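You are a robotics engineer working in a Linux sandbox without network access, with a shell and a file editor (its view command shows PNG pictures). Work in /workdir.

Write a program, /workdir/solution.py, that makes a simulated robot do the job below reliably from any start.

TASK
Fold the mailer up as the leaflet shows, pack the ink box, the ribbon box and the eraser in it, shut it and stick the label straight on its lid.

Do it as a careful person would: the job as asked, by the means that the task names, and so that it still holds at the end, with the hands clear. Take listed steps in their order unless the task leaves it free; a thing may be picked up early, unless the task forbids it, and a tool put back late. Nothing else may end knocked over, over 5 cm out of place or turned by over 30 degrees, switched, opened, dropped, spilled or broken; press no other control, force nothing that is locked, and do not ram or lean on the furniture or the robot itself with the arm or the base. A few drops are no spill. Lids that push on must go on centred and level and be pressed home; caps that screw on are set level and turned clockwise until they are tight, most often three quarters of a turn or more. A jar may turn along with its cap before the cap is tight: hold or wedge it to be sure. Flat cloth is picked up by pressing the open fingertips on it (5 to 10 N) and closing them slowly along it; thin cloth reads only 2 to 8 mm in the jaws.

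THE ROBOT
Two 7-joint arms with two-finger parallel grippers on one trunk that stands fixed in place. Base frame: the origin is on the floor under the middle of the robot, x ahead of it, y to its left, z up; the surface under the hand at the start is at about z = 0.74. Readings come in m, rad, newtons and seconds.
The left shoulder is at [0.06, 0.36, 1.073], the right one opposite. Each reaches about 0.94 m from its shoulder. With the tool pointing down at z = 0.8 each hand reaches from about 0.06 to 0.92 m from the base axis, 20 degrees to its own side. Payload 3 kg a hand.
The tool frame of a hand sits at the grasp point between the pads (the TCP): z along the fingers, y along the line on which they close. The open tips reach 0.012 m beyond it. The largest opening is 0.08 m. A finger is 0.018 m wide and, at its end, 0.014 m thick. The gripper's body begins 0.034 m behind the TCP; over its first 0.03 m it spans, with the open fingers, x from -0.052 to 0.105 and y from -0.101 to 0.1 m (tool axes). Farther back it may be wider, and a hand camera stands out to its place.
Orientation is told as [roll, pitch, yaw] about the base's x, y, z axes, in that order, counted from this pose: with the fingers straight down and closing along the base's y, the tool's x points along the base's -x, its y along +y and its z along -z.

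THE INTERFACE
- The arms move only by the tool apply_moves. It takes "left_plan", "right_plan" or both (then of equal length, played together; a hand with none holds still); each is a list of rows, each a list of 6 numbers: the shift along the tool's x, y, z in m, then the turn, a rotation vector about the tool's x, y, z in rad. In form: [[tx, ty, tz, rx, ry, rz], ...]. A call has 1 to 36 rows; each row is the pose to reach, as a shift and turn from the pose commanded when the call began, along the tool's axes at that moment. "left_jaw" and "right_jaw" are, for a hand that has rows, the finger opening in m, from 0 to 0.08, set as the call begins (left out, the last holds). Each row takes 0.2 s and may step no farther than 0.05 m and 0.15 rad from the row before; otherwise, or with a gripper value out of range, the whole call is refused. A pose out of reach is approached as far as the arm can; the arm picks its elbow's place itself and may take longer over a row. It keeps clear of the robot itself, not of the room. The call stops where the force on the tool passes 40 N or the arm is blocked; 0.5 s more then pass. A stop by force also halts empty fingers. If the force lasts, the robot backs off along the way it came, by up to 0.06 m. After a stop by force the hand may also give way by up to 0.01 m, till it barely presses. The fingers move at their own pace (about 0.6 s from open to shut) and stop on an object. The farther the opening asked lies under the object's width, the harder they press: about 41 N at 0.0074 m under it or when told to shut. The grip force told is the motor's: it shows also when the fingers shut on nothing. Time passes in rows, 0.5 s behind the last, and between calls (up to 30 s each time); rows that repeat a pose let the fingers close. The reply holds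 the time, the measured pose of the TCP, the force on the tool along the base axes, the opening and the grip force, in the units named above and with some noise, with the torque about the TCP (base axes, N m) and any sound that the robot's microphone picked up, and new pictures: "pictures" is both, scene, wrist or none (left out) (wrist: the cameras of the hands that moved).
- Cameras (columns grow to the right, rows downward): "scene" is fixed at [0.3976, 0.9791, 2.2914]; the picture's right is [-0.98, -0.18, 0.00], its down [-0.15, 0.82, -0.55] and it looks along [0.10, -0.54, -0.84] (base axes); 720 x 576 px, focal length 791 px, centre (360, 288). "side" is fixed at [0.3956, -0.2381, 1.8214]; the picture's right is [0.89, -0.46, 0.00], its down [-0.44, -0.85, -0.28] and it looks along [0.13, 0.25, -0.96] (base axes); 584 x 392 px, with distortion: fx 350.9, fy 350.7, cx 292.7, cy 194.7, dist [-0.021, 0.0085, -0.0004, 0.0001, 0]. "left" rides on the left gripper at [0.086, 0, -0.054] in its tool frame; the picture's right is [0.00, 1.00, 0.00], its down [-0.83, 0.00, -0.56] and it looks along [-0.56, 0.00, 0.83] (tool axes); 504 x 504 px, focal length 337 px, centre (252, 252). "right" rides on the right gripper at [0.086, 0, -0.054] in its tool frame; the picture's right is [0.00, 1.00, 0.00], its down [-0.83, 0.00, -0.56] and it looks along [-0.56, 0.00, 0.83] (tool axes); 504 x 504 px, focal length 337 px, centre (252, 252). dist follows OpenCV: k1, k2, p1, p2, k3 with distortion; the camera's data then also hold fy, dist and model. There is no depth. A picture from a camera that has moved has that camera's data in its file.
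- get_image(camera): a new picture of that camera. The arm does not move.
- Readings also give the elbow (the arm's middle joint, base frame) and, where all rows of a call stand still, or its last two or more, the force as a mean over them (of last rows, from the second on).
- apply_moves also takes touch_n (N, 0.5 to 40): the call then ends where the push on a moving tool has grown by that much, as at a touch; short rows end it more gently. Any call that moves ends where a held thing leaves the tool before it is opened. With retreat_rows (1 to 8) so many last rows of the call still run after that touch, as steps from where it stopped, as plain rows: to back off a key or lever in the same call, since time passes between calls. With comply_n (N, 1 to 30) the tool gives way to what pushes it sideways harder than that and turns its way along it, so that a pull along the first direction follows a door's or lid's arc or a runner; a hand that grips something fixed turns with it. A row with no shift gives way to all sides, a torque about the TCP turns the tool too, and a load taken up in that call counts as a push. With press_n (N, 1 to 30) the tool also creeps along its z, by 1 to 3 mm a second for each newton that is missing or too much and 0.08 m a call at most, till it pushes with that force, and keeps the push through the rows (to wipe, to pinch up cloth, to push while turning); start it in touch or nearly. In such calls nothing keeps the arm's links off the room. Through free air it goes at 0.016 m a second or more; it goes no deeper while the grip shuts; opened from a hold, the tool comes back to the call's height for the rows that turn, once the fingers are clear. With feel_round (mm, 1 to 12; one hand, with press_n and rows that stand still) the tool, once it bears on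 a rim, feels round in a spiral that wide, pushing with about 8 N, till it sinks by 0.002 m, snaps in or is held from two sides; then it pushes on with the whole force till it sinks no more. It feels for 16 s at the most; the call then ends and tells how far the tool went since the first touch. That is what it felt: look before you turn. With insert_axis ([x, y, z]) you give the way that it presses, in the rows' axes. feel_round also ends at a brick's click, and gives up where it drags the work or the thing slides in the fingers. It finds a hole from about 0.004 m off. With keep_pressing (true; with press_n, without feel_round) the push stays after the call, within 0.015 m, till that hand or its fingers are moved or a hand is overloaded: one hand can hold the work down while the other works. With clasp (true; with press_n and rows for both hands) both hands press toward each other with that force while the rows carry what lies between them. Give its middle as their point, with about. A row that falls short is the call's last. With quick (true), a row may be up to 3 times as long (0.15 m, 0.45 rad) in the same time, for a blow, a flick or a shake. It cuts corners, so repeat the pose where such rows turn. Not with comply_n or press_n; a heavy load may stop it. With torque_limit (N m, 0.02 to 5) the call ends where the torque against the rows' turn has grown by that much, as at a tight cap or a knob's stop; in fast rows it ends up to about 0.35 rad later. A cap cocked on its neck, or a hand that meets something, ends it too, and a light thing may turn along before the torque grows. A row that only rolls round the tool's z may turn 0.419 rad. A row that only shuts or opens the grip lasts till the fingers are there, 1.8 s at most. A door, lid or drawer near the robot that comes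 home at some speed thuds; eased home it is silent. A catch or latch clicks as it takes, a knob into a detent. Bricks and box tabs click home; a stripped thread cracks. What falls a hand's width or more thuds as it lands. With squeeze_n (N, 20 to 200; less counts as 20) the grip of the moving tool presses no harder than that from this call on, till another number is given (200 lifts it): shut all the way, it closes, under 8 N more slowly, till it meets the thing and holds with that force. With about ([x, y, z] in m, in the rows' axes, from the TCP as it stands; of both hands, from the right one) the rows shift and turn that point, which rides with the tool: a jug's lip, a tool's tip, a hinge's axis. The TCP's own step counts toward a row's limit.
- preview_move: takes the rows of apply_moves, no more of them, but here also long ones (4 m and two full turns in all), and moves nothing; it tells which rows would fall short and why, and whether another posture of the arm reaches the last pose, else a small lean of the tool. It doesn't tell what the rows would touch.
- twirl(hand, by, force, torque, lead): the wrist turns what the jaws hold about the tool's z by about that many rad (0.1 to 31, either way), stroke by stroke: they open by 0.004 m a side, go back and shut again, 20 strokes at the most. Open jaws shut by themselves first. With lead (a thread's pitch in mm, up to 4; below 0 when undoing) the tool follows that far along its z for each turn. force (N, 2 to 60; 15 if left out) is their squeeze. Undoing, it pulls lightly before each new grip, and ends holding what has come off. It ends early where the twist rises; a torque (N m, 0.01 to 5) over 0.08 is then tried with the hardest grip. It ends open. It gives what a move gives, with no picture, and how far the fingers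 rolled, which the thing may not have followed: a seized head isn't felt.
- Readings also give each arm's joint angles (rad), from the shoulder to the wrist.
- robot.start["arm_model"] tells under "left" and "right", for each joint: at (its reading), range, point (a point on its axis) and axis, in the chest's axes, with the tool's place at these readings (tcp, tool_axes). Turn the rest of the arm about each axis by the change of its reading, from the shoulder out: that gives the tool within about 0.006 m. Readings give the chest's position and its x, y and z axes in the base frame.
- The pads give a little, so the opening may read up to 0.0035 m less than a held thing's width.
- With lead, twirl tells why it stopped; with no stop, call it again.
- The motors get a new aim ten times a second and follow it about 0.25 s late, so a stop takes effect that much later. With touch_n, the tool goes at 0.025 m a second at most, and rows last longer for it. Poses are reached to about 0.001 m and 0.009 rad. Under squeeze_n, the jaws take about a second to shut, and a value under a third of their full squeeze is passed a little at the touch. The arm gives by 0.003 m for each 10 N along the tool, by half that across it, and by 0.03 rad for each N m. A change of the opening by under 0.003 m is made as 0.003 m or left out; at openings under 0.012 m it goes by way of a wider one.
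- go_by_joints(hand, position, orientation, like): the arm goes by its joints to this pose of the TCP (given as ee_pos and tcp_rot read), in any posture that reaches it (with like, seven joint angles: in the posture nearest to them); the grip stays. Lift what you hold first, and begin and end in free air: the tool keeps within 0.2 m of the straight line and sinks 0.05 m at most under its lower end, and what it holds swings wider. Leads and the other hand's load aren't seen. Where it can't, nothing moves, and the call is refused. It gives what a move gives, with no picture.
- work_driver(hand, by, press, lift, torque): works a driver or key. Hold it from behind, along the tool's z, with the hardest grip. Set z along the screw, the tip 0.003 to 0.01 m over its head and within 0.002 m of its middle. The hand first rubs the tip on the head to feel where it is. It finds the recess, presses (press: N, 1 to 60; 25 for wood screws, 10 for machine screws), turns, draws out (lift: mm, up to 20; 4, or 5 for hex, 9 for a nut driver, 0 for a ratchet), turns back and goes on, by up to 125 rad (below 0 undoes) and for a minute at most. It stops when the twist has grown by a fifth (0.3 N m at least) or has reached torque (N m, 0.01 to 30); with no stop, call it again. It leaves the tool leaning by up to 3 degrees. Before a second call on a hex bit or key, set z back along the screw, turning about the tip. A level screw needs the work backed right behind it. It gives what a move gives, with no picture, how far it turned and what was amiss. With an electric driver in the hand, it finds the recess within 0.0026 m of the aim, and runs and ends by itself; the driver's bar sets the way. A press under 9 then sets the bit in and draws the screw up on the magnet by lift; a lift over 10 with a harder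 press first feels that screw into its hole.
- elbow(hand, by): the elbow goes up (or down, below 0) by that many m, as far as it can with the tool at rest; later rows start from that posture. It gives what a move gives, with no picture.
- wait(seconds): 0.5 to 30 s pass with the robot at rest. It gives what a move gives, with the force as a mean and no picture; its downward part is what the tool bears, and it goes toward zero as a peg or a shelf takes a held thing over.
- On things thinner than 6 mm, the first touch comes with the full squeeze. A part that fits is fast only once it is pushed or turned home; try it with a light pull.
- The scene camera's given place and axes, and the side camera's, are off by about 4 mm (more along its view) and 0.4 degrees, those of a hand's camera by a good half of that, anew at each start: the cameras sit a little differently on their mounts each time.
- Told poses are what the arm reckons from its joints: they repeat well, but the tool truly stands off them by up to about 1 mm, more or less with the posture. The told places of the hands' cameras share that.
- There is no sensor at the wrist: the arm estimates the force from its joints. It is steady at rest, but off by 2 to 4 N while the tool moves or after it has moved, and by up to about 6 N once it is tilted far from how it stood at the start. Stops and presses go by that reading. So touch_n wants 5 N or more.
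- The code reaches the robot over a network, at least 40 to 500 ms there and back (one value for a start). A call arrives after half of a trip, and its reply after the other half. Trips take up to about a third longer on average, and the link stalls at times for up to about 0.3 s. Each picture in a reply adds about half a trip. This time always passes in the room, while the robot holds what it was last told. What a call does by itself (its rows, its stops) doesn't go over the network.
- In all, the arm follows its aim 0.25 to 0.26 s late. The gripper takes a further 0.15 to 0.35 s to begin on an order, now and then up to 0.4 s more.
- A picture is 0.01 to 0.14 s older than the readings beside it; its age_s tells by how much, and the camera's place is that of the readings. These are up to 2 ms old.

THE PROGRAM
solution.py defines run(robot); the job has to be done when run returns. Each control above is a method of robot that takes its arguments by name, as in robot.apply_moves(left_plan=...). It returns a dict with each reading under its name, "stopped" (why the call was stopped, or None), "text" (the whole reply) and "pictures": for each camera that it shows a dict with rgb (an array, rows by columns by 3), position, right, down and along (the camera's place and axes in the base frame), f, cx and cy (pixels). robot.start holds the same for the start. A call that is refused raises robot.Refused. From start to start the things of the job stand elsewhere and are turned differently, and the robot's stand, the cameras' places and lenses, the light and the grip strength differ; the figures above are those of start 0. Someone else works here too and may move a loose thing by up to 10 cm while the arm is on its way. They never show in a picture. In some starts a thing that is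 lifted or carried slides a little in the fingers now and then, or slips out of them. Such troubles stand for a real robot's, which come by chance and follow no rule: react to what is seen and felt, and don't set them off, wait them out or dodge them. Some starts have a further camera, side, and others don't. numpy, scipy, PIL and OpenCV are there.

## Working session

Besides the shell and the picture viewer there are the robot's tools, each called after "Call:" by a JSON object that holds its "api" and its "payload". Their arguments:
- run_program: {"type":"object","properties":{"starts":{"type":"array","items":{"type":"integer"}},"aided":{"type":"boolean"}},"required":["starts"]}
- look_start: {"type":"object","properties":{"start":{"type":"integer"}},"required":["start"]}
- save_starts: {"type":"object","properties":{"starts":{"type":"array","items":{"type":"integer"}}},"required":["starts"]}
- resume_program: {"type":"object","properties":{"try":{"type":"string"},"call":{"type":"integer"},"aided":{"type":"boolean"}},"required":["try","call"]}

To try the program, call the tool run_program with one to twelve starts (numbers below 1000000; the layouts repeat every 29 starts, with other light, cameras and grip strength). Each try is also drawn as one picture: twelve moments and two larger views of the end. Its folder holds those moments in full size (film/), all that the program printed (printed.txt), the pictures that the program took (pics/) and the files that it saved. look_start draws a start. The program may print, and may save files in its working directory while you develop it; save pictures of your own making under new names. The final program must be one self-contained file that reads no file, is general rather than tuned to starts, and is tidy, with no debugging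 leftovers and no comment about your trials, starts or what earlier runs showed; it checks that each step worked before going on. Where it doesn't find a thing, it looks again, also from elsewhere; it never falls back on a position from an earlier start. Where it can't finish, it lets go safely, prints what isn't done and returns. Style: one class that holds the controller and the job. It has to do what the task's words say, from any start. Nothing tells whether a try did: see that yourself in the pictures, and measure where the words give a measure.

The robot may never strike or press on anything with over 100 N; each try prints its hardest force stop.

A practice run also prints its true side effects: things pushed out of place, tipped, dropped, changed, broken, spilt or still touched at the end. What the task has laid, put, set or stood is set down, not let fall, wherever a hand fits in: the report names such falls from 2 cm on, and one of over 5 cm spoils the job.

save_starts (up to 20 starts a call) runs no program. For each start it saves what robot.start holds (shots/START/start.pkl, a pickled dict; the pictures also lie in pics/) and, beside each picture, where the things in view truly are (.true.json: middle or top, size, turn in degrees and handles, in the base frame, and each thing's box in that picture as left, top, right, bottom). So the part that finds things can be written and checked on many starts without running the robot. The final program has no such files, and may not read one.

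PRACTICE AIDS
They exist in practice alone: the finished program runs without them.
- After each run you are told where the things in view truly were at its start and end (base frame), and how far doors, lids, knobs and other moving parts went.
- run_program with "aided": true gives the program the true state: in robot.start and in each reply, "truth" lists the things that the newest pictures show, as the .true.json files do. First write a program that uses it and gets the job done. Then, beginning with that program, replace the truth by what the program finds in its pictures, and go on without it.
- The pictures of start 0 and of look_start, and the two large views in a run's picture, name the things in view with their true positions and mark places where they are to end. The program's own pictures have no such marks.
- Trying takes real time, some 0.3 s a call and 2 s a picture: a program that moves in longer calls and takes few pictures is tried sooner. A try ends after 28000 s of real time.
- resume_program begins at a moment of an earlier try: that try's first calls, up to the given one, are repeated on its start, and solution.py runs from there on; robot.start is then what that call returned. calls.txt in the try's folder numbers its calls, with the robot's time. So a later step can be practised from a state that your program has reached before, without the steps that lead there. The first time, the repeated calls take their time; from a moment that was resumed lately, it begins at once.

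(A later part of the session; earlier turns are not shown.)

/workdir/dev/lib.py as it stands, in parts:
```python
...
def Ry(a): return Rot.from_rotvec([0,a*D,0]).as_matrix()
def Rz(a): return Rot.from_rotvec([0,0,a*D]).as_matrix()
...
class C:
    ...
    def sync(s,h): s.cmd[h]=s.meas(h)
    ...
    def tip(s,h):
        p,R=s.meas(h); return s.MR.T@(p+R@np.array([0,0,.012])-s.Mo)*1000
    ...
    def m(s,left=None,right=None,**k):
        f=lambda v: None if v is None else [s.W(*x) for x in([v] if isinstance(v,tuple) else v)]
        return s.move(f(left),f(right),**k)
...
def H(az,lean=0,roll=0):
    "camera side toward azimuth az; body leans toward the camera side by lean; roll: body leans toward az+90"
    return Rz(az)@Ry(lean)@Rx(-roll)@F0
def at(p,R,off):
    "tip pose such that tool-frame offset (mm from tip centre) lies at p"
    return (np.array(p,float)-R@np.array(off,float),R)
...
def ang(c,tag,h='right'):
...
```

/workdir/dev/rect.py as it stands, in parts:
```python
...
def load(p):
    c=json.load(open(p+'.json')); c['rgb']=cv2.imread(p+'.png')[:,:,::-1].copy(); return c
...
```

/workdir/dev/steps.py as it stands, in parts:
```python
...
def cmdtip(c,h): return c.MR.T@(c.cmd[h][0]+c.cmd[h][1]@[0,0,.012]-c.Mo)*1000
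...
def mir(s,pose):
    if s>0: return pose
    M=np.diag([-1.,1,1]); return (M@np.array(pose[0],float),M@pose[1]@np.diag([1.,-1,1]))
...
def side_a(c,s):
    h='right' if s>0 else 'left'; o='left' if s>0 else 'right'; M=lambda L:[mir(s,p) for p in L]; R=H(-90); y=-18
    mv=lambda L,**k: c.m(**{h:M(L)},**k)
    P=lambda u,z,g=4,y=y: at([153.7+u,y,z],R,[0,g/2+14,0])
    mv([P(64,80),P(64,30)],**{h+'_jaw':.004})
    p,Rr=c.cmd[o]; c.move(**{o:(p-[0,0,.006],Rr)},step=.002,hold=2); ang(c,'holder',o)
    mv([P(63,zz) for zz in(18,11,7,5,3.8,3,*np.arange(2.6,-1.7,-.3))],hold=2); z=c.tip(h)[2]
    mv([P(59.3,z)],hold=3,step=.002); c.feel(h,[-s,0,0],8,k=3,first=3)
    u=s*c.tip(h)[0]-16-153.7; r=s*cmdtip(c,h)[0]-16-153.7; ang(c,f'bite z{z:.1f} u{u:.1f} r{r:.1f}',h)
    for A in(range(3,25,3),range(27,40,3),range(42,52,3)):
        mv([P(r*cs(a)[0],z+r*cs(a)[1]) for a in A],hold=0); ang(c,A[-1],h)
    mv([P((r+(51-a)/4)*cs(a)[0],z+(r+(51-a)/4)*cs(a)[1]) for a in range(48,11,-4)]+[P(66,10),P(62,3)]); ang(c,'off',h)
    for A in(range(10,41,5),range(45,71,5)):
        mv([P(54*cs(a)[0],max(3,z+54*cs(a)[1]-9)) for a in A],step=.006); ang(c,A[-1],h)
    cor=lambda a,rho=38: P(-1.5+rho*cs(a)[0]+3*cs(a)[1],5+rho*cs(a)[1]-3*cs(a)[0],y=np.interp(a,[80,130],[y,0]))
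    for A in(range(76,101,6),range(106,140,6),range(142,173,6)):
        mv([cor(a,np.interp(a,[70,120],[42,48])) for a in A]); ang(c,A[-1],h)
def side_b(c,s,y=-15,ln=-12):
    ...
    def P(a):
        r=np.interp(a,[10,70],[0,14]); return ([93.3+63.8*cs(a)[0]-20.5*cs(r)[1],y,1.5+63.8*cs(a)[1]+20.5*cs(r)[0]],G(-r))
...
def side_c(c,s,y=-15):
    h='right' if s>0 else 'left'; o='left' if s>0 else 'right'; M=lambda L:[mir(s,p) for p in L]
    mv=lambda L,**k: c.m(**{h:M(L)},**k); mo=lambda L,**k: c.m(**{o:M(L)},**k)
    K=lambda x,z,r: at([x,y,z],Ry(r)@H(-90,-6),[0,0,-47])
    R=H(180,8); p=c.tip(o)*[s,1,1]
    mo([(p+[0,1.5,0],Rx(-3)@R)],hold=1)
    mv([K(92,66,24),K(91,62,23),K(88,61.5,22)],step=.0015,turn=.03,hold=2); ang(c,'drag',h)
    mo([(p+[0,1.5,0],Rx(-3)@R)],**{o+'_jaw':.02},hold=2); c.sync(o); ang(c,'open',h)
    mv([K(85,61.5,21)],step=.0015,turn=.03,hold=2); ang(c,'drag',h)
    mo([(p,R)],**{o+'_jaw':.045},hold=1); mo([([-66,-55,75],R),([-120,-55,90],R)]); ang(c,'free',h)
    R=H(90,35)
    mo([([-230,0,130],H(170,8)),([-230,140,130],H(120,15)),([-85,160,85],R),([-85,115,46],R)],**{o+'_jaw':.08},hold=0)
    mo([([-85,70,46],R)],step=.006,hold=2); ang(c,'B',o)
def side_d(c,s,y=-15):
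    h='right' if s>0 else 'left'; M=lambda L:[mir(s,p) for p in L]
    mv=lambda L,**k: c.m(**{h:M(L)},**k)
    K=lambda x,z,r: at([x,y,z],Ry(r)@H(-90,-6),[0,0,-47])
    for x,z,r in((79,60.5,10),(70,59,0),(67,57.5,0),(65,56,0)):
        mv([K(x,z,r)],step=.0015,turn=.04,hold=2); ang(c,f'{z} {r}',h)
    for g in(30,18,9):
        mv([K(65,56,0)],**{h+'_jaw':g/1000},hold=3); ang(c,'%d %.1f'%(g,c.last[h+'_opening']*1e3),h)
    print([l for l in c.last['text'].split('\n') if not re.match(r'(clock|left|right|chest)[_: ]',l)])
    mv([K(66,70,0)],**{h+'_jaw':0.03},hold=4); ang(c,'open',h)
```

View /workdir/runs/054_start16/film.png

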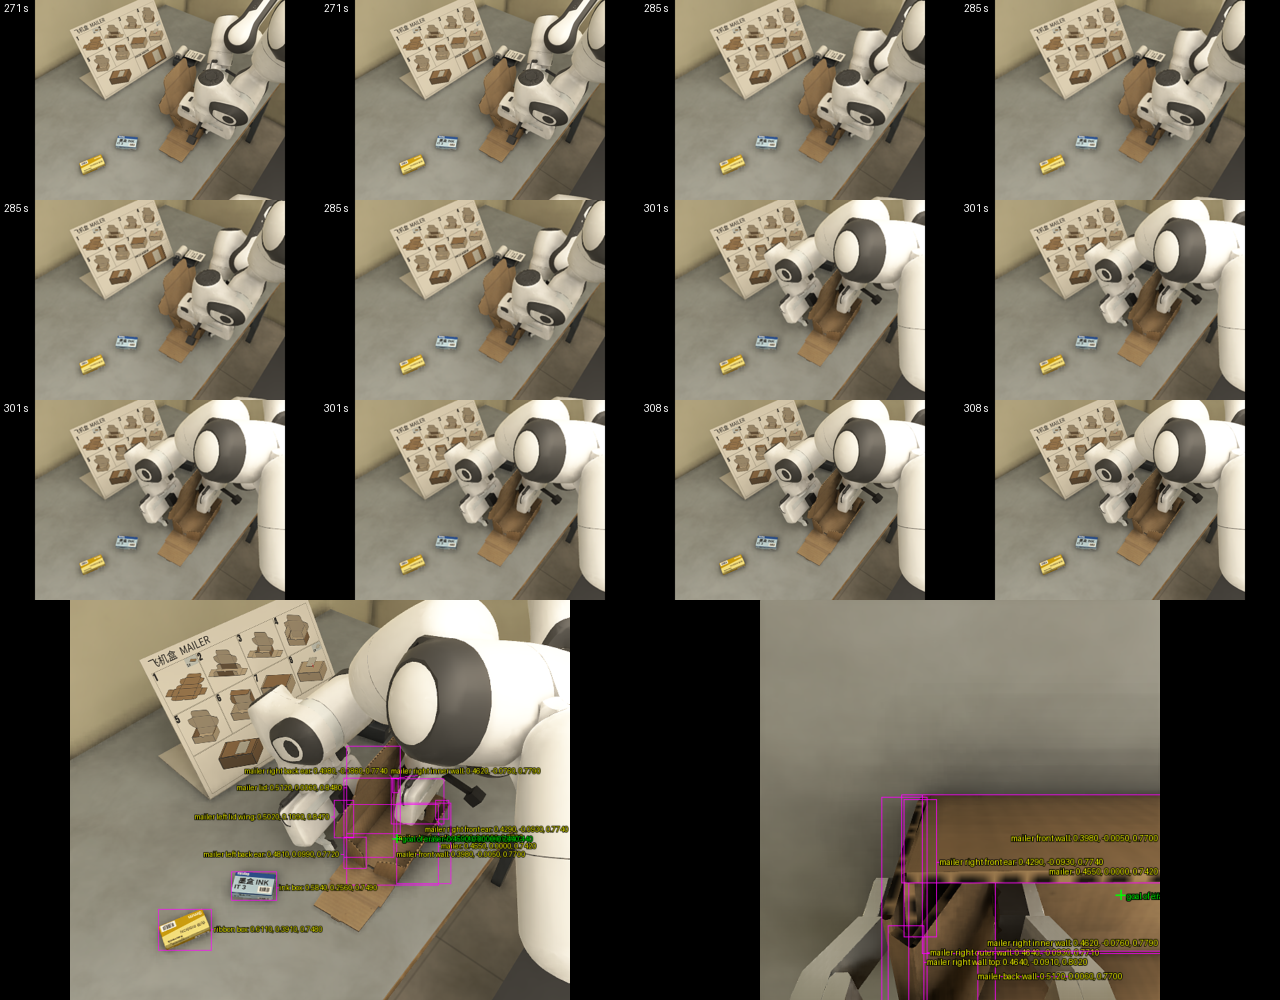

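View /workdir/shots/16/pics/000_scene.png

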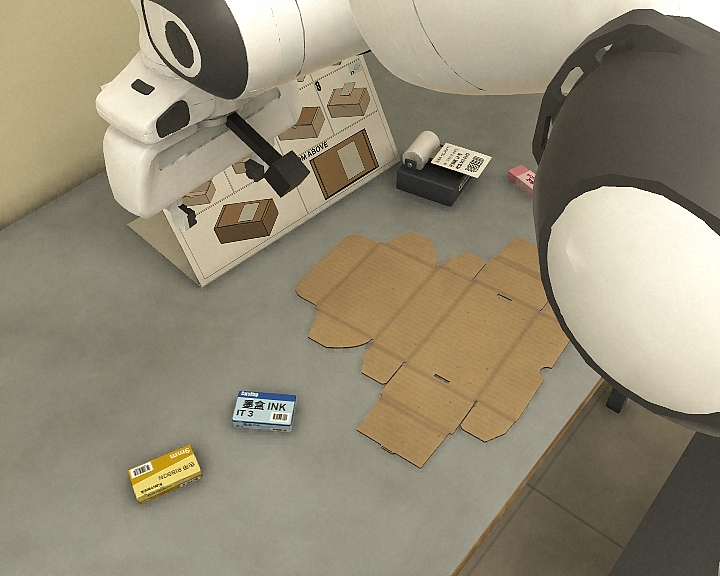

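```bash
cd /workdir && python - <<'E'
s=open('dev/steps.py').read()
s=s.replace("""mo([([-85,70,46],R)],step=.006,hold=2); ang(c,'B',o)""","""mo([([-85,70,46],R)],step=.006,hold=2); ang(c,'B',o); print(cmdtip(c,o))
    mo([([-85,66,46],R)],step=.003,hold=2); ang(c,'B',o)""")
s=s[:s.index('def side_d')]+'''def side_d(c,s,y=-15):
    h='right' if s>0 else 'left'; M=lambda L:[mir(s,p) for p in L]
    mv=lambda L,**k: c.m(**{h:M(L)},**k)
    K=lambda x,z,r: at([x,y,z],Ry(r)@H(-90,-6),[0,0,-47])
    for x,z,r in((79,60.5,10),(70,59,0),(67,57.5,0),(65,56,0),(64,54,0)):
        mv([K(x,z,r)],step=.0015,turn=.04,hold=2); ang(c,f'{z} {r}',h)
    mv([K(67,54,0)],step=.0015,turn=.04,hold=2); ang(c,f'back',h)
    for g in(30,22,16,12,6):
        mv([K(67,54,0)],**{h+'_jaw':g/1000},hold=3); ang(c,'%d %.1f'%(g,c.last[h+'_opening']*1e3),h)
    print([l for l in c.last['text'].split('\\n') if not re.match(r'(clock|left|right|chest)[_: ]',l)])
    mv([K(67,70,0)],**{h+'_jaw':0.03},hold=4); ang(c,'open',h)
'''
open('dev/steps.py','w').write(s)
E
```

```text
(no output)
```

Call:
{"api": "resume_program", "payload": {"try": "051_start16", "call": 124, "aided": true}}

```text
start 16: the program ran to its end; ended at 315 s after 21 calls; force stops 0; side effects: mo box back is still touched; mo box right side is still touched; mo box right inner is still touched; picture: runs/055_start16/film.png
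truly, at the start (base frame, m): mailer middle [0.454, -0.014, 0.741], turned -85.0 degrees; ink box middle [0.584, 0.256, 0.749], turned -146.0 degrees; mailer inside top [0.458, -0.014, 0.743], turned -85.0 degrees; ribbon box middle [0.611, 0.391, 0.748], turned 67.0 degrees; eraser middle [0.57, -0.343, 0.748], turned -16.0 degrees; label middle [0.652, -0.262, 0.799], turned -79.0 degrees; label feeder middle [0.689, -0.254, 0.775], turned -79.0 degrees; mailer right lid wing middle [0.621, -0.103, 0.741], turned to 0.0 degrees (shut 90.0, open 0.0); mailer right back ear middle [0.542, -0.12, 0.741], turned to 0.0 degrees (shut 90.0, open 0.0); mailer right inner wall middle [0.469, -0.198, 0.741], turned to -0.0 degrees (shut 90.0, open 0.0); mailer left lid wing middle [0.604, 0.101, 0.741], turned to 0.0 degrees (shut 90.0, open 0.0); mailer right wall top middle [0.467, -0.168, 0.741], turned to -0.0 degrees (shut 90.0, open 0.0); leaflet middle [0.882, -0.057, 0.873], turned -95.0 degrees; mailer left back ear middle [0.523, 0.104, 0.741], turned to 0.0 degrees (shut 90.0, open 0.0); mailer right outer wall middle [0.464, -0.136, 0.741], turned to -0.0 degrees (shut 90.0, open 0.0); mailer left inner wall middle [0.439, 0.17, 0.741], turned to -0.0 degrees (shut 90.0, open 0.0)
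truly, at the end (base frame, m): mailer middle [0.452, -0.001, 0.742], turned -83.0 degrees; ink box middle [0.584, 0.256, 0.749], turned -146.0 degrees; mailer inside top [0.456, 0.0, 0.744], turned -83.0 degrees; ribbon box middle [0.611, 0.391, 0.748], turned 67.0 degrees; eraser middle [0.57, -0.343, 0.748], turned -16.0 degrees; label middle [0.652, -0.262, 0.799], turned -79.0 degrees; mailer right front ear middle [0.43, -0.094, 0.774], turned to 89.1 degrees (shut 90.0, open 0.0); mailer right inner wall middle [0.462, -0.076, 0.778], turned to 88.2 degrees (shut 90.0, open 0.0); mailer right outer wall middle [0.464, -0.094, 0.772], turned to 88.4 degrees (shut 90.0, open 0.0); mailer right wall top middle [0.464, -0.091, 0.802], turned to 67.1 degrees (shut 90.0, open 0.0); mailer left back ear middle [0.475, 0.099, 0.772], turned to 74.3 degrees (shut 90.0, open 0.0); mailer right back ear middle [0.498, -0.085, 0.774], turned to 89.1 degrees (shut 90.0, open 0.0); mailer left lid wing middle [0.497, 0.11, 0.848], turned to -0.0 degrees (shut 90.0, open 0.0); mailer back wall middle [0.508, 0.007, 0.771], turned to 79.6 degrees (shut 90.0, open 0.0); mailer front wall middle [0.396, -0.008, 0.77], turned to 79.6 degrees (shut 90.0, open 0.0); mailer lid middle [0.51, 0.008, 0.848], turned to 14.2 degrees (shut 90.0, open 0.0)
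truly, parts that move: mailer right lid wing turns from 90 (shut) to 0 (open) degrees: 0 at the start, 0 to 0 on the way, -0 at the end; mailer right back ear turns from 90 (shut) to 0 (open) degrees: 0 at the start, 0 to 93.1 on the way, 89.1 at the end; mailer right inner wall turns from 90 (shut) to 0 (open) degrees: -0 at the start, -0 to 122.7 on the way, 88.2 at the end; mailer left lid wing turns from 90 (shut) to 0 (open) degrees: 0 at the start, 0 to 0 on the way, -0 at the end; mailer right wall top turns from 90 (shut) to 0 (open) degrees: -0 at the start, -0 to 90.2 on the way, 67.1 at the end; mailer left back ear turns from 90 (shut) to 0 (open) degrees: 0 at the start, 0 to 74.4 on the way, 74.3 at the end; mailer right outer wall turns from 90 (shut) to 0 (open) degrees: -0 at the start, -0 to 90.8 on the way, 88.4 at the end; mailer left inner wall turns from 90 (shut) to 0 (open) degrees: -0 at the start, -0 to -0 on the way, -0 at the end
[2] drag [ 73 -18  25] [ 7 -1 21] M(-1,3,1 y-84 t0) B=59 F=92 Lbe=74 Lfe=76 Lo=1 Rbe=90 Rfe=92 Ri=119 Ro=90 Rt=13  q 0.2 0.2 0.1 ez 1.31
[3] open [ 72 -18  25] [ 6 -1 21] M(-2,3,1 y-84 t0) B=59 F=92 Lbe=74 Lfe=76 Lo=1 Rbe=90 Rfe=92 Ri=119 Ro=90 Rt=13  q 0.2 0.2 0.1 ez 1.31
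[4] drag [ 70 -17  25] [ 6 -1 20] M(-3,4,1 y-84 t0) B=59 F=91 Lbe=74 Lfe=76 Rbe=91 Rfe=97 Ri=119 Ro=91 Rt=12  q 0.2 0.2 0.1 ez 1.31
[6] free [ 70 -17  25] [ 5 -1 20] M(-4,4,1 y-84 t0) B=59 F=90 Lbe=74 Lfe=76 Rbe=91 Rfe=100 Ri=120 Ro=91 Rt=12  q 0.2 0.2 0.1 ez 1.31
[8] B [-84  70  39] [ 3  2 -3] M(-4,3,1 y-84 t0) B=81 F=89 Lbe=74 Rbe=92 Rfe=99 Ri=121 Ro=91 Rt=11 lid=18  q 0.6 1.3 -3.0 ez 1.25
[-85.  70.  46.]
[9] B [-84  67  39] [ 1  2 -2] M(-5,3,1 y-84 t0) B=84 F=89 Lbe=74 Rbe=93 Rfe=95 Ri=121 Ro=91 Rt=11 lid=18  q 0.6 1.3 -3.0 ez 1.25
[10] 60.5 10 [ 72 -17  22] [ 6 -2 20] M(-9,2,1 y-83 t0) B=84 F=88 Lbe=74 Rbe=93 Rfe=96 Ri=123 Ro=91 Rt=20 lid=18  q 0.1 0.3 0.3 ez 1.32
[11] 59 0 [ 70 -17  16] [ 2  1 11] M(-14,1,1 y-83 t0) B=83 F=83 Lbe=74 Rbe=92 Rfe=92 Ri=77 Ro=91 Rt=84 lid=14  q -0.1 0.4 0.6 ez 1.32
[12] 57.5 0 [ 67 -18  16] [ 5 -1 14] M(-16,1,1 y-83 t0) B=83 F=83 Lbe=74 Rbe=93 Rfe=92 Ri=77 Ro=91 Rt=86 lid=14  q -0.1 0.4 0.6 ez 1.32
[13] 56 0 [ 65 -18  16] [ 6 -1 17] M(-17,1,1 y-83 t0) B=83 F=83 Lbe=74 Rbe=93 Rfe=92 Ri=76 Ro=91 Rt=86 lid=14  q -0.1 0.4 0.6 ez 1.32
[14] 54 0 [ 64 -17  16] [ 8 -3 22] M(-17,1,1 y-83 t0) B=83 F=83 Lbe=74 Rbe=93 Rfe=92 Ri=75 Ro=91 Rt=87 lid=14  q -0.1 0.4 0.6 ez 1.32
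[15] back [ 65 -17  16] [ 2 -2 21] M(-17,1,1 y-83 t0) B=84 F=84 Lbe=74 Rbe=91 Rfe=91 Ri=73 Ro=90 Rt=89 lid=14  q -0.1 0.4 0.6 ez 1.32
[16] 30 29.6 [ 65 -17  16] [ 1 -2 21] M(-17,1,1 y-83 t0) B=84 F=84 Lbe=74 Rbe=91 Rfe=91 Ri=72 Ro=90 Rt=89 lid=14  q -0.1 0.4 0.6 ez 1.32
[17] 22 23.8 [ 65 -17  16] [ 2  0 20] M(-17,1,1 y-83 t0) B=84 F=84 Lbe=74 Rbe=89 Rfe=89 Ri=72 Ro=89 Rt=90 lid=14  q -0.1 0.4 0.6 ez 1.32
[18] 16 22.6 [ 66 -17  16] [ 5 -2 21] M(-18,1,1 y-83 t0) B=84 F=84 Lbe=74 Rbe=89 Rfe=89 Ri=74 Ro=89 Rt=90 lid=14  q -0.1 0.4 0.6 ez 1.32
[19] 12 22.6 [ 66 -17  16] [ 5 -2 21] M(-18,1,1 y-83 t0) B=84 F=84 Lbe=74 Rbe=89 Rfe=89 Ri=74 Ro=89 Rt=89 lid=14  q -0.1 0.4 0.6 ez 1.32
[20] 6 22.6 [ 66 -17  16] [ 5 -2 21] M(-18,1,1 y-83 t0) B=84 F=84 Lbe=74 Rbe=89 Rfe=89 Ri=74 Ro=89 Rt=89 lid=14  q -0.1 0.4 0.6 ez 1.32
[]
[21] open [ 67 -20  23] [ 1  0 -1] M(-14,-1,2 y-83 t1) B=80 F=80 Lbe=74 Rbe=89 Rfe=89 Ri=88 Ro=88 Rt=67 lid=14  q -0.1 0.4 0.6 ez 1.33
```

```bash
cd /workdir && python - <<'E'
s=open('dev/steps.py').read()
s=s[:s.index('def side_d')]+'''def side_d(c,s,y=-15):
    h='right' if s>0 else 'left'; M=lambda L:[mir(s,p) for p in L]
    mv=lambda L,**k: c.m(**{h:M(L)},**k)
    K=lambda x,z,r: at([x,y,z],Ry(r)@H(-90,-6),[0,0,-47])
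    for x,z,r,g in((82,61.5,16,38),(80,61.5,11,30),(78,61.5,6,22),(77,61.5,2,16),(77,61,0,12),(77,58,0,12),(77,55,0,12),(77,55,0,8)):
        mv([K(x,z,r)],step=.0015,turn=.04,hold=3,**{h+'_jaw':g/1000}); ang(c,f'{z} {r} {g} %.1f'%(c.last[h+'_opening']*1e3),h)
    print([l for l in c.last['text'].split('\\n') if not re.match(r'(clock|left|right|chest)[_: ]',l)])
    mv([K(77,70,0)],**{h+'_jaw':0.03},hold=4); ang(c,'open',h)
'''
open('dev/steps.py','w').write(s)
E
```

```text
(no output)
```

Call:
{"api": "resume_program", "payload": {"try": "051_start16", "call": 124, "aided": true}}

```text
start 16: the program ran to its end; ended at 312 s after 19 calls; force stops 0; side effects: mo box lid is still touched; mo box right side is still touched; mo box right inner is still touched; picture: runs/056_start16/film.png
truly, at the start (base frame, m): mailer middle [0.454, -0.014, 0.741], turned -85.0 degrees; ink box middle [0.584, 0.256, 0.749], turned -146.0 degrees; mailer inside top [0.458, -0.014, 0.743], turned -85.0 degrees; ribbon box middle [0.611, 0.391, 0.748], turned 67.0 degrees; eraser middle [0.57, -0.343, 0.748], turned -16.0 degrees; label middle [0.652, -0.262, 0.799], turned -79.0 degrees; label feeder middle [0.689, -0.254, 0.775], turned -79.0 degrees; mailer right lid wing middle [0.621, -0.103, 0.741], turned to 0.0 degrees (shut 90.0, open 0.0); mailer right back ear middle [0.542, -0.12, 0.741], turned to 0.0 degrees (shut 90.0, open 0.0); mailer right inner wall middle [0.469, -0.198, 0.741], turned to -0.0 degrees (shut 90.0, open 0.0); mailer left lid wing middle [0.604, 0.101, 0.741], turned to 0.0 degrees (shut 90.0, open 0.0); mailer right wall top middle [0.467, -0.168, 0.741], turned to -0.0 degrees (shut 90.0, open 0.0); leaflet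 middle [0.882, -0.057, 0.873], turned -95.0 degrees; mailer left back ear middle [0.523, 0.104, 0.741], turned to 0.0 degrees (shut 90.0, open 0.0); mailer right outer wall middle [0.464, -0.136, 0.741], turned to -0.0 degrees (shut 90.0, open 0.0); mailer left inner wall middle [0.439, 0.17, 0.741], turned to -0.0 degrees (shut 90.0, open 0.0)
truly, at the end (base frame, m): mailer middle [0.452, -0.011, 0.741], turned -81.0 degrees; ink box middle [0.584, 0.256, 0.749], turned -146.0 degrees; mailer inside top [0.456, -0.01, 0.743], turned -81.0 degrees; ribbon box middle [0.611, 0.391, 0.748], turned 67.0 degrees; eraser middle [0.57, -0.343, 0.748], turned -16.0 degrees; label middle [0.652, -0.262, 0.799], turned -79.0 degrees; mailer right front ear middle [0.431, -0.105, 0.773], turned to 89.3 degrees (shut 90.0, open 0.0); mailer right inner wall middle [0.464, -0.087, 0.779], turned to 116.5 degrees (shut 90.0, open 0.0); mailer right outer wall middle [0.466, -0.103, 0.77], turned to 89.5 degrees (shut 90.0, open 0.0); mailer right wall top middle [0.466, -0.101, 0.801], turned to 37.1 degrees (shut 90.0, open 0.0); mailer left back ear middle [0.473, 0.09, 0.773], turned to 74.3 degrees (shut 90.0, open 0.0); mailer right back ear middle [0.501, -0.094, 0.773], turned to 89.3 degrees (shut 90.0, open 0.0); mailer left lid wing middle [0.498, 0.1, 0.847], turned to -0.0 degrees (shut 90.0, open 0.0); mailer back wall middle [0.509, -0.002, 0.77], turned to 77.6 degrees (shut 90.0, open 0.0); mailer front wall middle [0.395, -0.019, 0.769], turned to 77.6 degrees (shut 90.0, open 0.0); mailer lid middle [0.514, -0.001, 0.847], turned to 14.2 degrees (shut 90.0, open 0.0)
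truly, parts that move: mailer right lid wing turns from 90 (shut) to 0 (open) degrees: 0 at the start, 0 to 0 on the way, -0 at the end; mailer right back ear turns from 90 (shut) to 0 (open) degrees: 0 at the start, 0 to 95.9 on the way, 89.3 at the end; mailer right inner wall turns from 90 (shut) to 0 (open) degrees: -0 at the start, -0 to 129.7 on the way, 116.5 at the end; mailer left lid wing turns from 90 (shut) to 0 (open) degrees: 0 at the start, 0 to 0 on the way, -0 at the end; mailer right wall top turns from 90 (shut) to 0 (open) degrees: -0 at the start, -0 to 53.1 on the way, 37.1 at the end; mailer left back ear turns from 90 (shut) to 0 (open) degrees: 0 at the start, 0 to 74.4 on the way, 74.3 at the end; mailer right outer wall turns from 90 (shut) to 0 (open) degrees: -0 at the start, -0 to 90.9 on the way, 89.5 at the end; mailer left inner wall turns from 90 (shut) to 0 (open) degrees: -0 at the start, -0 to -0 on the way, -0 at the end
[2] drag [ 73 -18  25] [ 7 -1 21] M(-1,3,1 y-84 t0) B=59 F=92 Lbe=74 Lfe=76 Lo=1 Rbe=90 Rfe=92 Ri=119 Ro=90 Rt=13  q 0.2 0.2 0.1 ez 1.31
[3] open [ 72 -18  25] [ 6 -1 21] M(-2,3,1 y-84 t0) B=59 F=92 Lbe=74 Lfe=76 Lo=1 Rbe=90 Rfe=92 Ri=119 Ro=90 Rt=13  q 0.2 0.2 0.1 ez 1.31
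[4] drag [ 70 -17  25] [ 6 -1 20] M(-3,4,1 y-84 t0) B=59 F=91 Lbe=74 Lfe=76 Rbe=91 Rfe=97 Ri=119 Ro=91 Rt=12  q 0.2 0.2 0.1 ez 1.31
[6] free [ 70 -17  25] [ 5 -1 20] M(-4,4,1 y-84 t0) B=59 F=90 Lbe=74 Lfe=76 Rbe=91 Rfe=100 Ri=120 Ro=91 Rt=12  q 0.2 0.2 0.1 ez 1.31
[8] B [-84  70  39] [ 3  2 -3] M(-4,3,1 y-84 t0) B=81 F=89 Lbe=74 Rbe=92 Rfe=99 Ri=121 Ro=91 Rt=11 lid=18  q 0.6 1.3 -3.0 ez 1.25
[-85.  70.  46.]
[9] B [-84  67  39] [ 1  2 -2] M(-5,3,1 y-84 t0) B=84 F=89 Lbe=74 Rbe=93 Rfe=95 Ri=121 Ro=91 Rt=11 lid=18  q 0.6 1.3 -3.0 ez 1.25
[10] 61.5 16 38 37.8 [ 70 -17  23] [ 5 -2 17] M(-7,2,1 y-83 t0) B=85 F=78 Lbe=74 Rbe=96 Rfe=92 Ri=129 Ro=91 Rt=12 lid=17  q 0.2 0.2 0.2 ez 1.32
(left the tool)
[12] 61.5 11 30 30.4 [ 71 -17  22] [ 2 -2 18] M(-8,1,1 y-83 t0) B=83 F=78 Lbe=74 Rbe=90 Rfe=90 Ri=129 Ro=90 Rt=20 lid=17  q 0.1 0.3 0.3 ez 1.32
[13] 61.5 6 22 23.4 [ 74 -17  21] [ 3  0 17] M(-9,2,2 y-83 t1) B=83 F=78 Lbe=74 Rbe=90 Rfe=90 Ri=125 Ro=90 Rt=34 lid=17  q -0.0 0.3 0.4 ez 1.32
[14] 61.5 2 16 17.5 [ 76 -17  20] [ 1 -2 16] M(-10,2,3 y-84 t1) B=84 F=78 Lbe=74 Rbe=90 Rfe=90 Ri=123 Ro=90 Rt=44 lid=14  q -0.1 0.4 0.5 ez 1.33
[15] 61 0 12 15.6 [ 77 -18  20] [ 1  1 16] M(-10,2,3 y-84 t1) B=84 F=78 Lbe=74 Rbe=90 Rfe=90 Ri=123 Ro=90 Rt=47 lid=14  q -0.1 0.4 0.6 ez 1.33
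[16] 58 0 12 15.2 [ 77 -17  20] [ 3 -3 24] M(-10,2,3 y-84 t1) B=84 F=78 Lbe=74 Rbe=90 Rfe=90 Ri=123 Ro=90 Rt=48 lid=14  q -0.1 0.4 0.6 ez 1.33
[17] 55 0 12 15.2 [ 77 -17  20] [ 3 -3 31] M(-10,2,4 y-84 t1) B=84 F=78 Lbe=74 Rbe=90 Rfe=90 Ri=122 Ro=90 Rt=49 lid=14  q -0.1 0.4 0.6 ez 1.32
[18] 55 0 8 12.1 [ 78 -17  19] [ 6 -5 30] M(-11,3,3 y-84 t1) B=84 F=79 Lbe=74 Rbe=90 Rfe=90 Ri=122 Ro=90 Rt=53 lid=14  q -0.1 0.4 0.6 ez 1.32
[]
[19] open [ 77 -20  23] [0 0 0] M(-4,-2,1 y-81 t0) B=78 F=78 Lbe=74 Rbe=89 Rfe=89 Ri=116 Ro=90 Rt=37 lid=14  q -0.1 0.4 0.5 ez 1.33
```

```bash
cd /workdir && python - <<'E'
s=open('dev/steps.py').read()
s=s[:s.index('def side_d')]+'''def side_d(c,s,y=-15):
    h='right' if s>0 else 'left'; M=lambda L:[mir(s,p) for p in L]
    mv=lambda L,**k: c.m(**{h:M(L)},**k)
    K=lambda x,z,r: at([x,y,z],Ry(r)@H(-90,-6),[0,0,-47])
    mv([K(79,60,10),K(72,57,0),K(67,54,0),K(68,54,0)],step=.0015,turn=.04,hold=2); ang(c,f'flip',h)
    for x,z,r,g in((69,61,0,24),(71,64,0,16),(72,66,0,12),(72,66,0,8),(72,62,0,8),(72,58,0,8),(72,54,0,8),(72,51,0,8)):
        mv([K(x,z,r)],step=.0015,turn=.04,hold=3,**{h+'_jaw':g/1000}); ang(c,f'{z} {r} {g} %.1f'%(c.last[h+'_opening']*1e3),h)
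    print([l for l in c.last['text'].split('\\n') if not re.match(r'(clock|left|right|chest)[_: ]',l)])
    mv([K(72,70,0)],**{h+'_jaw':0.03},hold=4); ang(c,'open',h)
'''
open('dev/steps.py','w').write(s)
E
```

```text
(no output)
```

Call:
{"api": "resume_program", "payload": {"try": "051_start16", "call": 124, "aided": true}}

```text
start 16: the program ran to its end; ended at 315 s after 20 calls; force stops 0; side effects: mo box flap is still touched; picture: runs/057_start16/film.png
truly, at the start (base frame, m): mailer middle [0.454, -0.014, 0.741], turned -85.0 degrees; ink box middle [0.584, 0.256, 0.749], turned -146.0 degrees; mailer inside top [0.458, -0.014, 0.743], turned -85.0 degrees; ribbon box middle [0.611, 0.391, 0.748], turned 67.0 degrees; eraser middle [0.57, -0.343, 0.748], turned -16.0 degrees; label middle [0.652, -0.262, 0.799], turned -79.0 degrees; label feeder middle [0.689, -0.254, 0.775], turned -79.0 degrees; mailer right lid wing middle [0.621, -0.103, 0.741], turned to 0.0 degrees (shut 90.0, open 0.0); mailer right back ear middle [0.542, -0.12, 0.741], turned to 0.0 degrees (shut 90.0, open 0.0); mailer right inner wall middle [0.469, -0.198, 0.741], turned to -0.0 degrees (shut 90.0, open 0.0); mailer left lid wing middle [0.604, 0.101, 0.741], turned to 0.0 degrees (shut 90.0, open 0.0); mailer right wall top middle [0.467, -0.168, 0.741], turned to -0.0 degrees (shut 90.0, open 0.0); leaflet middle [0.882, -0.057, 0.873], turned -95.0 degrees; mailer left back ear middle [0.523, 0.104, 0.741], turned to 0.0 degrees (shut 90.0, open 0.0); mailer right outer wall middle [0.464, -0.136, 0.741], turned to -0.0 degrees (shut 90.0, open 0.0); mailer left inner wall middle [0.439, 0.17, 0.741], turned to -0.0 degrees (shut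 90.0, open 0.0)
truly, at the end (base frame, m): mailer middle [0.457, 0.001, 0.742], turned -81.0 degrees; ink box middle [0.584, 0.256, 0.749], turned -146.0 degrees; mailer inside top [0.461, 0.002, 0.743], turned -81.0 degrees; ribbon box middle [0.611, 0.391, 0.748], turned 67.0 degrees; eraser middle [0.57, -0.343, 0.748], turned -16.0 degrees; label middle [0.652, -0.262, 0.799], turned -79.0 degrees; mailer right front ear middle [0.441, -0.093, 0.77], turned to 89.4 degrees (shut 90.0, open 0.0); mailer right inner wall middle [0.47, -0.084, 0.772], turned to 97.6 degrees (shut 90.0, open 0.0); mailer right outer wall middle [0.472, -0.091, 0.77], turned to 89.5 degrees (shut 90.0, open 0.0); mailer right wall top middle [0.471, -0.088, 0.799], turned to 81.6 degrees (shut 90.0, open 0.0); mailer left back ear middle [0.473, 0.101, 0.77], turned to 74.3 degrees (shut 90.0, open 0.0); mailer right back ear middle [0.501, -0.083, 0.77], turned to 89.4 degrees (shut 90.0, open 0.0); mailer back wall middle [0.509, 0.009, 0.77], turned to 87.2 degrees (shut 90.0, open 0.0); mailer left lid wing middle [0.487, 0.11, 0.848], turned to -0.0 degrees (shut 90.0, open 0.0); mailer front wall middle [0.405, -0.007, 0.77], turned to 87.5 degrees (shut 90.0, open 0.0); mailer lid middle [0.503, 0.008, 0.848], turned to 12.0 degrees (shut 90.0, open 0.0)
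truly, parts that move: mailer right lid wing turns from 90 (shut) to 0 (open) degrees: 0 at the start, 0 to 0 on the way, -0 at the end; mailer right back ear turns from 90 (shut) to 0 (open) degrees: 0 at the start, 0 to 93 on the way, 89.4 at the end; mailer right inner wall turns from 90 (shut) to 0 (open) degrees: -0 at the start, -0 to 121 on the way, 97.6 at the end; mailer left lid wing turns from 90 (shut) to 0 (open) degrees: 0 at the start, 0 to 0 on the way, -0 at the end; mailer right wall top turns from 90 (shut) to 0 (open) degrees: -0 at the start, -0 to 88.1 on the way, 81.6 at the end; mailer left back ear turns from 90 (shut) to 0 (open) degrees: 0 at the start, 0 to 74.4 on the way, 74.3 at the end; mailer right outer wall turns from 90 (shut) to 0 (open) degrees: -0 at the start, -0 to 90.9 on the way, 89.5 at the end; mailer left inner wall turns from 90 (shut) to 0 (open) degrees: -0 at the start, -0 to -0 on the way, -0 at the end
[2] drag [ 73 -17  25] [ 9 -2 21] M(-1,3,1 y-84 t0) B=59 F=92 Lbe=74 Lfe=76 Lo=1 Rbe=90 Rfe=92 Ri=119 Ro=90 Rt=12  q 0.2 0.2 0.1 ez 1.31
[3] open [ 72 -18  25] [ 6 -2 21] M(-2,3,1 y-84 t0) B=59 F=92 Lbe=74 Lfe=76 Lo=1 Rbe=90 Rfe=93 Ri=119 Ro=90 Rt=12  q 0.2 0.2 0.1 ez 1.31
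[4] drag [ 70 -18  25] [ 5 -3 19] M(-4,3,1 y-84 t0) B=59 F=92 Lbe=74 Lfe=76 Rbe=91 Rfe=96 Ri=121 Ro=91 Rt=11  q 0.2 0.2 0.1 ez 1.31
[6] free [ 70 -18  25] [ 5 -3 19] M(-4,3,1 y-84 t0) B=59 F=91 Lbe=74 Lfe=76 Rbe=91 Rfe=98 Ri=121 Ro=91 Rt=11  q 0.2 0.2 0.1 ez 1.31
[8] B [-84  70  40] [ 3  2 -2] M(-5,3,1 y-84 t0) B=81 F=90 Lbe=74 Rbe=93 Rfe=100 Ri=121 Ro=91 Rt=11 lid=18  q 0.6 1.3 -3.0 ez 1.25
[-85.  70.  46.]
[9] B [-84  67  39] [ 2  2 -2] M(-5,3,1 y-84 t0) B=84 F=89 Lbe=74 Rbe=93 Rfe=97 Ri=121 Ro=91 Rt=11 lid=18  q 0.6 1.3 -3.0 ez 1.25
[10] flip [ 68 -17  16] [ 5  1 22] M(-13,2,1 y-83 t0) B=84 F=84 Lbe=74 Rbe=91 Rfe=91 Ri=74 Ro=91 Rt=88 lid=14  q -0.1 0.4 0.6 ez 1.32
[11] 61 0 24 23.8 [ 68 -19  16] [-1  3  6] M(-15,1,1 y-83 t0) B=83 F=83 Lbe=74 Rbe=90 Rfe=90 Ri=76 Ro=90 Rt=87 lid=14  q -0.1 0.4 0.6 ez 1.32
[12] 64 0 16 17.5 [ 71 -20  17] [-2  0  2] M(-16,1,1 y-84 t0) B=83 F=82 Lbe=74 Rbe=89 Rfe=89 Ri=93 Ro=89 Rt=77 lid=14  q -0.1 0.4 0.6 ez 1.32
(left the tool)
[14] 66 0 12 10.9 [ 72 -20  19] [-2  1  0] M(-16,1,2 y-84 t0) B=82 F=81 Lbe=74 Rbe=90 Rfe=90 Ri=108 Ro=90 Rt=69 lid=14  q -0.1 0.4 0.5 ez 1.33
[15] 66 0 8 9.4 [ 72 -20  19] [-2  1  0] M(-18,-0,2 y-84 t0) B=83 F=81 Lbe=74 Rbe=90 Rfe=90 Ri=111 Ro=90 Rt=69 lid=14  q -0.1 0.4 0.5 ez 1.33
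[16] 62 0 8 9.4 [ 72 -20  18] [-1 -2  8] M(-17,1,1 y-84 t0) B=83 F=81 Lbe=74 Rbe=90 Rfe=90 Ri=111 Ro=90 Rt=69 lid=14  q -0.1 0.4 0.6 ez 1.32
[17] 58 0 8 9.4 [ 72 -19  18] [ 1 -5 18] M(-17,1,2 y-84 t0) B=83 F=82 Lbe=74 Rbe=90 Rfe=90 Ri=109 Ro=90 Rt=71 lid=14  q -0.1 0.4 0.6 ez 1.32
[18] 54 0 8 9.7 [ 72 -19  17] [ 3 -4 24] M(-18,1,2 y-84 t0) B=83 F=82 Lbe=74 Rbe=90 Rfe=90 Ri=103 Ro=90 Rt=76 lid=14  q -0.1 0.4 0.6 ez 1.32
[19] 51 0 8 9.7 [ 72 -18  16] [ 2 -6 29] M(-18,2,2 y-84 t0) B=86 F=82 Lbe=74 Rbe=90 Rfe=90 Ri=98 Ro=90 Rt=83 lid=12  heard: click q -0.1 0.4 0.6 ez 1.32
['heard: click']
[20] open [ 72 -20  23] [-1  0 -1] M(-15,4,2 y-81 t0) B=87 F=88 Lbe=74 Rbe=89 Rfe=89 Ri=98 Ro=90 Rt=82 lid=12  q -0.1 0.4 0.5 ez 1.33
```

```bash
cd /workdir
tail -5 runs/057_start16/calls.txt | cut -c1-200
```

```text
140 308.7 s apply_moves
141 310.5 s apply_moves
142 312.3 s apply_moves
143 313.9 s apply_moves
144 315.4 s apply_moves
```

```bash
cd /workdir && cat >> dev/steps.py <<'E'
def side_e(c,s):
    h='right' if s>0 else 'left'; o='left' if s>0 else 'right'; M=lambda L:[mir(s,p) for p in L]
    mv=lambda L,**k: c.m(**{h:M(L)},**k); mo=lambda L,**k: c.m(**{o:M(L)},**k)
    R=H(90,35)
    mo([([-85,115,46],R),([-85,160,85],R),([-250,140,130],H(120,15)),([-250,0,130],H(170,8)),([-220,-20,130],H(-90))],hold=0)
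    c.Mo=c.Mo+c.MR@[(c.tip(h)[0]-90*s)/1000,0,0]; c.sync(h)
    mv([([90,-18,22],H(-90,-6))],**{h+'_jaw':.03},hold=3); ang(c,'open',h)
    mv([([90,-18,80],H(-90,-6)),([90,-100,85],H(-90)),([66,-110,85],H(0,8)),([66,-56,80],H(0,8)),([66,-51.5,45],H(0,8)),([66,-51.5,24],H(0,8))],**{h+'_jaw':.04}); ang(c,'down',h)
    mv([([66,-51.5,24],H(0,8))],**{h+'_jaw':0},hold=5); ang(c,'pinch',h)
def side_f(c,s,y=-15):
    h='right' if s>0 else 'left'; M=lambda L:[mir(s,p) for p in L]
    mv=lambda L,**k: c.m(**{h:M(L)},**k)
    K=lambda x,z,r: at([x,y,z],Ry(r)@H(-90,-6),[0,0,-47])
    for x,z,r,g in((92,67,22,40),(91,66,15,30),(90,66,8,20),(90,66,2,12),(90,66,0,8),(90,62,0,8),(90,58,0,8),(90,54,0,8),(90,51,0,8)):
        mv([K(x,z,r)],step=.0015,turn=.04,hold=3,**{h+'_jaw':g/1000}); ang(c,f'{z} {r} {g} %.1f'%(c.last[h+'_opening']*1e3),h)
        if 'click' in c.last['text']: break
    mv([K(90,70,0)],**{h+'_jaw':0.03},hold=4); ang(c,'open',h)
E
cat > solution.py <<'E'
import sys; sys.path.insert(0,'/workdir/dev')
from steps import *
def run(robot):
    c=C(robot); c.Mo=np.array([.4548,-.0145,.74]); c.MR=Rz(-84.4)
    side_e(c,1); side_a(c,-1); side_b(c,-1); side_f(c,-1)
E
```

```text
(no output)
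```

Call:
{"api": "resume_program", "payload": {"try": "057_start16", "call": 143, "aided": true}}

```text
start 16: the program ran to its end; ended at 340 s after 9 calls; force stops 1, the hardest at 40 N; side effects: mo box front is still touched; mo box lid is still touched; mo box right dust is still touched; mo box right roll is still touched; picture: runs/058_start16/film.png
truly, at the start (base frame, m): mailer middle [0.454, -0.014, 0.741], turned -85.0 degrees; ink box middle [0.584, 0.256, 0.749], turned -146.0 degrees; mailer inside top [0.458, -0.014, 0.743], turned -85.0 degrees; ribbon box middle [0.611, 0.391, 0.748], turned 67.0 degrees; eraser middle [0.57, -0.343, 0.748], turned -16.0 degrees; label middle [0.652, -0.262, 0.799], turned -79.0 degrees; label feeder middle [0.689, -0.254, 0.775], turned -79.0 degrees; mailer right lid wing middle [0.621, -0.103, 0.741], turned to 0.0 degrees (shut 90.0, open 0.0); mailer right back ear middle [0.542, -0.12, 0.741], turned to 0.0 degrees (shut 90.0, open 0.0); mailer right inner wall middle [0.469, -0.198, 0.741], turned to -0.0 degrees (shut 90.0, open 0.0); mailer left lid wing middle [0.604, 0.101, 0.741], turned to 0.0 degrees (shut 90.0, open 0.0); mailer right wall top middle [0.467, -0.168, 0.741], turned to -0.0 degrees (shut 90.0, open 0.0); leaflet middle [0.882, -0.057, 0.873], turned -95.0 degrees; mailer left back ear middle [0.523, 0.104, 0.741], turned to 0.0 degrees (shut 90.0, open 0.0); mailer right outer wall middle [0.464, -0.136, 0.741], turned to -0.0 degrees (shut 90.0, open 0.0); mailer left inner wall middle [0.439, 0.17, 0.741], turned to -0.0 degrees (shut 90.0, open 0.0)
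truly, at the end (base frame, m): mailer middle [0.451, 0.002, 0.742], turned -84.0 degrees; ink box middle [0.584, 0.256, 0.749], turned -146.0 degrees; ribbon box middle [0.611, 0.391, 0.748], turned 67.0 degrees; eraser middle [0.57, -0.343, 0.748], turned -16.0 degrees; label middle [0.652, -0.262, 0.799], turned -79.0 degrees; mailer right front ear middle [0.431, -0.091, 0.768], turned to 89.4 degrees (shut 90.0, open 0.0); mailer left inner wall middle [0.433, 0.186, 0.742], turned to 0.3 degrees (shut 90.0, open 0.0); mailer right inner wall middle [0.46, -0.084, 0.77], turned to 86.1 degrees (shut 90.0, open 0.0); mailer right outer wall middle [0.461, -0.091, 0.77], turned to 89.5 degrees (shut 90.0, open 0.0); mailer front wall middle [0.4, -0.003, 0.77], turned to 90.3 degrees (shut 90.0, open 0.0); mailer left wall top middle [0.436, 0.155, 0.742], turned to -0.3 degrees (shut 90.0, open 0.0); mailer right back ear middle [0.49, -0.085, 0.77], turned to 89.4 degrees (shut 90.0, open 0.0); mailer left outer wall middle [0.44, 0.123, 0.742], turned to 0.0 degrees (shut 90.0, open 0.0); mailer back wall middle [0.504, 0.007, 0.77], turned to 87.3 degrees (shut 90.0, open 0.0); mailer right lid wing middle [0.509, -0.096, 0.848], turned to -0.4 degrees (shut 90.0, open 0.0); mailer left front ear middle [0.413, 0.094, 0.769], turned to 76.4 degrees (shut 90.0, open 0.0)
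truly, parts that move: mailer right lid wing turns from 90 (shut) to 0 (open) degrees: 0 at the start, -0.4 to 0 on the way, -0.4 at the end; mailer right back ear turns from 90 (shut) to 0 (open) degrees: 0 at the start, 0 to 93 on the way, 89.4 at the end; mailer right inner wall turns from 90 (shut) to 0 (open) degrees: -0 at the start, -0 to 121 on the way, 86.1 at the end; mailer left lid wing turns from 90 (shut) to 0 (open) degrees: 0 at the start, 0 to 0 on the way, -0 at the end; mailer right wall top turns from 90 (shut) to 0 (open) degrees: -0 at the start, -0 to 94.1 on the way, 93.2 at the end; mailer left back ear turns from 90 (shut) to 0 (open) degrees: 0 at the start, 0 to 74.4 on the way, 74.3 at the end; mailer right outer wall turns from 90 (shut) to 0 (open) degrees: -0 at the start, -0 to 90.9 on the way, 89.5 at the end; mailer left inner wall turns from 90 (shut) to 0 (open) degrees: -0 at the start, -0 to 0.3 on the way, 0.3 at the end
[3] open [ 90 -19  16] [-3  2 11] M(0,3,2 y-85 t0) B=87 F=88 Rbe=89 Rfe=89 Ri=89 Ro=90 Rt=91 lid=9  q -0.1 0.4 0.5 ez 1.32
[4] down [ 67 -53  16] [-1  1  6] M(2,7,1 y-83 t0) B=88 F=88 Rbe=89 Rfe=89 Ri=86 Ro=90 Rt=94 lid=13  q -0.2 0.1 -0.9 ez 1.33
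[5] pinch [ 67 -53  15] [1 0 3] M(4,-1,2 y-84 t0) B=88 F=90 Rbe=89 Rfe=89 Ri=86 Ro=90 Rt=93 lid=11  q -0.2 0.1 -0.9 ez 1.32
[7] holder [ 67 -53  15] [ 1 -1 17] M(4,-1,1 y-84 t0) B=88 F=90 Rbe=89 Rfe=89 Ri=86 Ro=90 Rt=93  q -0.2 0.1 -0.9 ez 1.32
[9] !! [-231  -18    0] [ 1 -1  1] M(4,-2,2 y-84 t0) B=87 F=90 Rbe=89 Rfe=89 Ri=86 Ro=90 Rt=93 STOP in row 4 (left hand): the force on the tool passed its limit at 40 N (the readings are from  q 0.6 0.1 0.0 ez 1.34
```

```bash
cd /workdir && cut -c1-420 runs/058_start16/log.txt; tail -3 runs/058_start16/q.txt
```

```text
[1] left_plan=29 l:[-227.6, -14.3, 129.9] F[0.2, -1.4, -0.2] o80.0 r:[70.7, -17.3, 15.3] F[2.0, -1.6, 24.2] o9.7 | 
[2] left_plan=4 l:[-220.3, -19.6, 130.0] F[0.5, 0.2, 1.0] o80.0 r:[70.7, -17.2, 15.3] F[1.6, -2.8, 26.3] o9.7 | 
[3] right_plan=4 right_jaw=0.03 l:[-201.1, -19.4, 130.0] F[0.9, 0.1, 1.2] o80.0 r:[89.7, -18.5, 16.0] F[-2.9, 2.4, 10.8] o29.6 | 
[4] right_plan=25 right_jaw=0.04 l:[-201.0, -19.3, 130.0] F[2.0, -1.7, -1.2] o80.0 r:[67.4, -52.6, 16.4] F[-0.6, 0.7, 6.4] o39.8 | 
[5] right_plan=6 right_jaw=0 l:[-201.0, -19.3, 130.0] F[1.6, -1.7, -1.2] o80.0 r:[67.4, -52.7, 15.2] F[0.5, 0.2, 3.0] o2.7 | 
[6] left_plan=5 left_jaw=0.004 l:[-233.9, -17.8, 29.6] F[2.4, -1.8, -0.1] o3.9 r:[67.5, -52.9, 15.2] F[-0.3, -0.8, 4.0] o2.7 | 
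[7] right_plan=5 l:[-233.8, -17.9, 29.8] F[2.5, -2.2, 0.0] o3.9 r:[67.0, -52.7, 14.9] F[1.3, -0.6, 17.2] o2.7 | 
[8] left_plan=23 l:[-232.9, -17.7, 0.3] F[-0.5, -1.9, 6.9] o3.9 r:[66.6, -52.6, 14.6] F[-0.1, 1.1, 15.7] o2.7 | 
[9] left_plan=6 l:[-231.0, -18.2, 0.3] F[0.6, -0.8, 1.0] o3.9 r:[66.8, -52.8, 14.7] F[-0.1, 0.2, -0.4] o2.7 | stops so far: 1, the hardest at 40 N | stopped in row 4 (left hand): the force on the tool passed its limit at 40 N (the readings are from after the stop); the commanded pose is now the measured one
[7, [0.686, 0.26, -0.239, 2.756, 0.461, 0.145, 0.096], [0.26, 0.443, 0.342, 2.548, -0.195, 0.119, -0.911]]
[8, [0.559, 0.372, -0.091, 2.714, 0.559, 0.066, 0.016], [0.26, 0.445, 0.344, 2.545, -0.195, 0.126, -0.911]]
[9, [0.571, 0.372, -0.098, 2.712, 0.555, 0.07, 0.024], [0.264, 0.443, 0.34, 2.545, -0.197, 0.126, -0.908]]
```

```bash
cd /workdir && mkdir -p states && cat >> dev/lib.py <<'E'

import pickle,hashlib
def key(r): return '/workdir/states/'+hashlib.md5(repr((r['clock'],list(r['left_ee_pos']),list(r['right_ee_pos']))).encode()).hexdigest()[:12]+'.pkl'
_mv=C.move
def _move(s,*a,**k):
    r=_mv(s,*a,**k); pickle.dump((s.cmd,s.jaw,s.Mo,s.MR),open(key(s.last),'wb')); return r
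C.move=_move
def _load(s):
    s.cmd,s.jaw,s.Mo,s.MR=pickle.load(open(key(s.last),'rb'))
C.load=_load
E
python - <<'E'
s=open('/workdir/dev/steps.py').read()
s=s.replace("""c.Mo=c.Mo+c.MR@[(c.tip(h)[0]-90*s)/1000,0,0]; c.sync(h)
    mv([([90,-18,22],H(-90,-6))],**{h+'_jaw':.03},hold=3); ang(c,'open',h)""","""c.Mo=c.Mo+c.MR@[(c.tip(h)[0]-90*s)/1000,0,0]
    mv([([90,-18,40],H(-90,-6))],**{h+'_jaw':.03},hold=3); c.sync(h); ang(c,'open',h)""")
s=s.replace("""    mv([P(59.3,z)],hold=3,step=.002); c.feel""","""    z+=.5; mv([P(63,z),P(63,z),P(59.3,z)],hold=3,step=.002); c.feel""")
open('/workdir/dev/steps.py','w').write(s)
E
```

```text
(no output)
```

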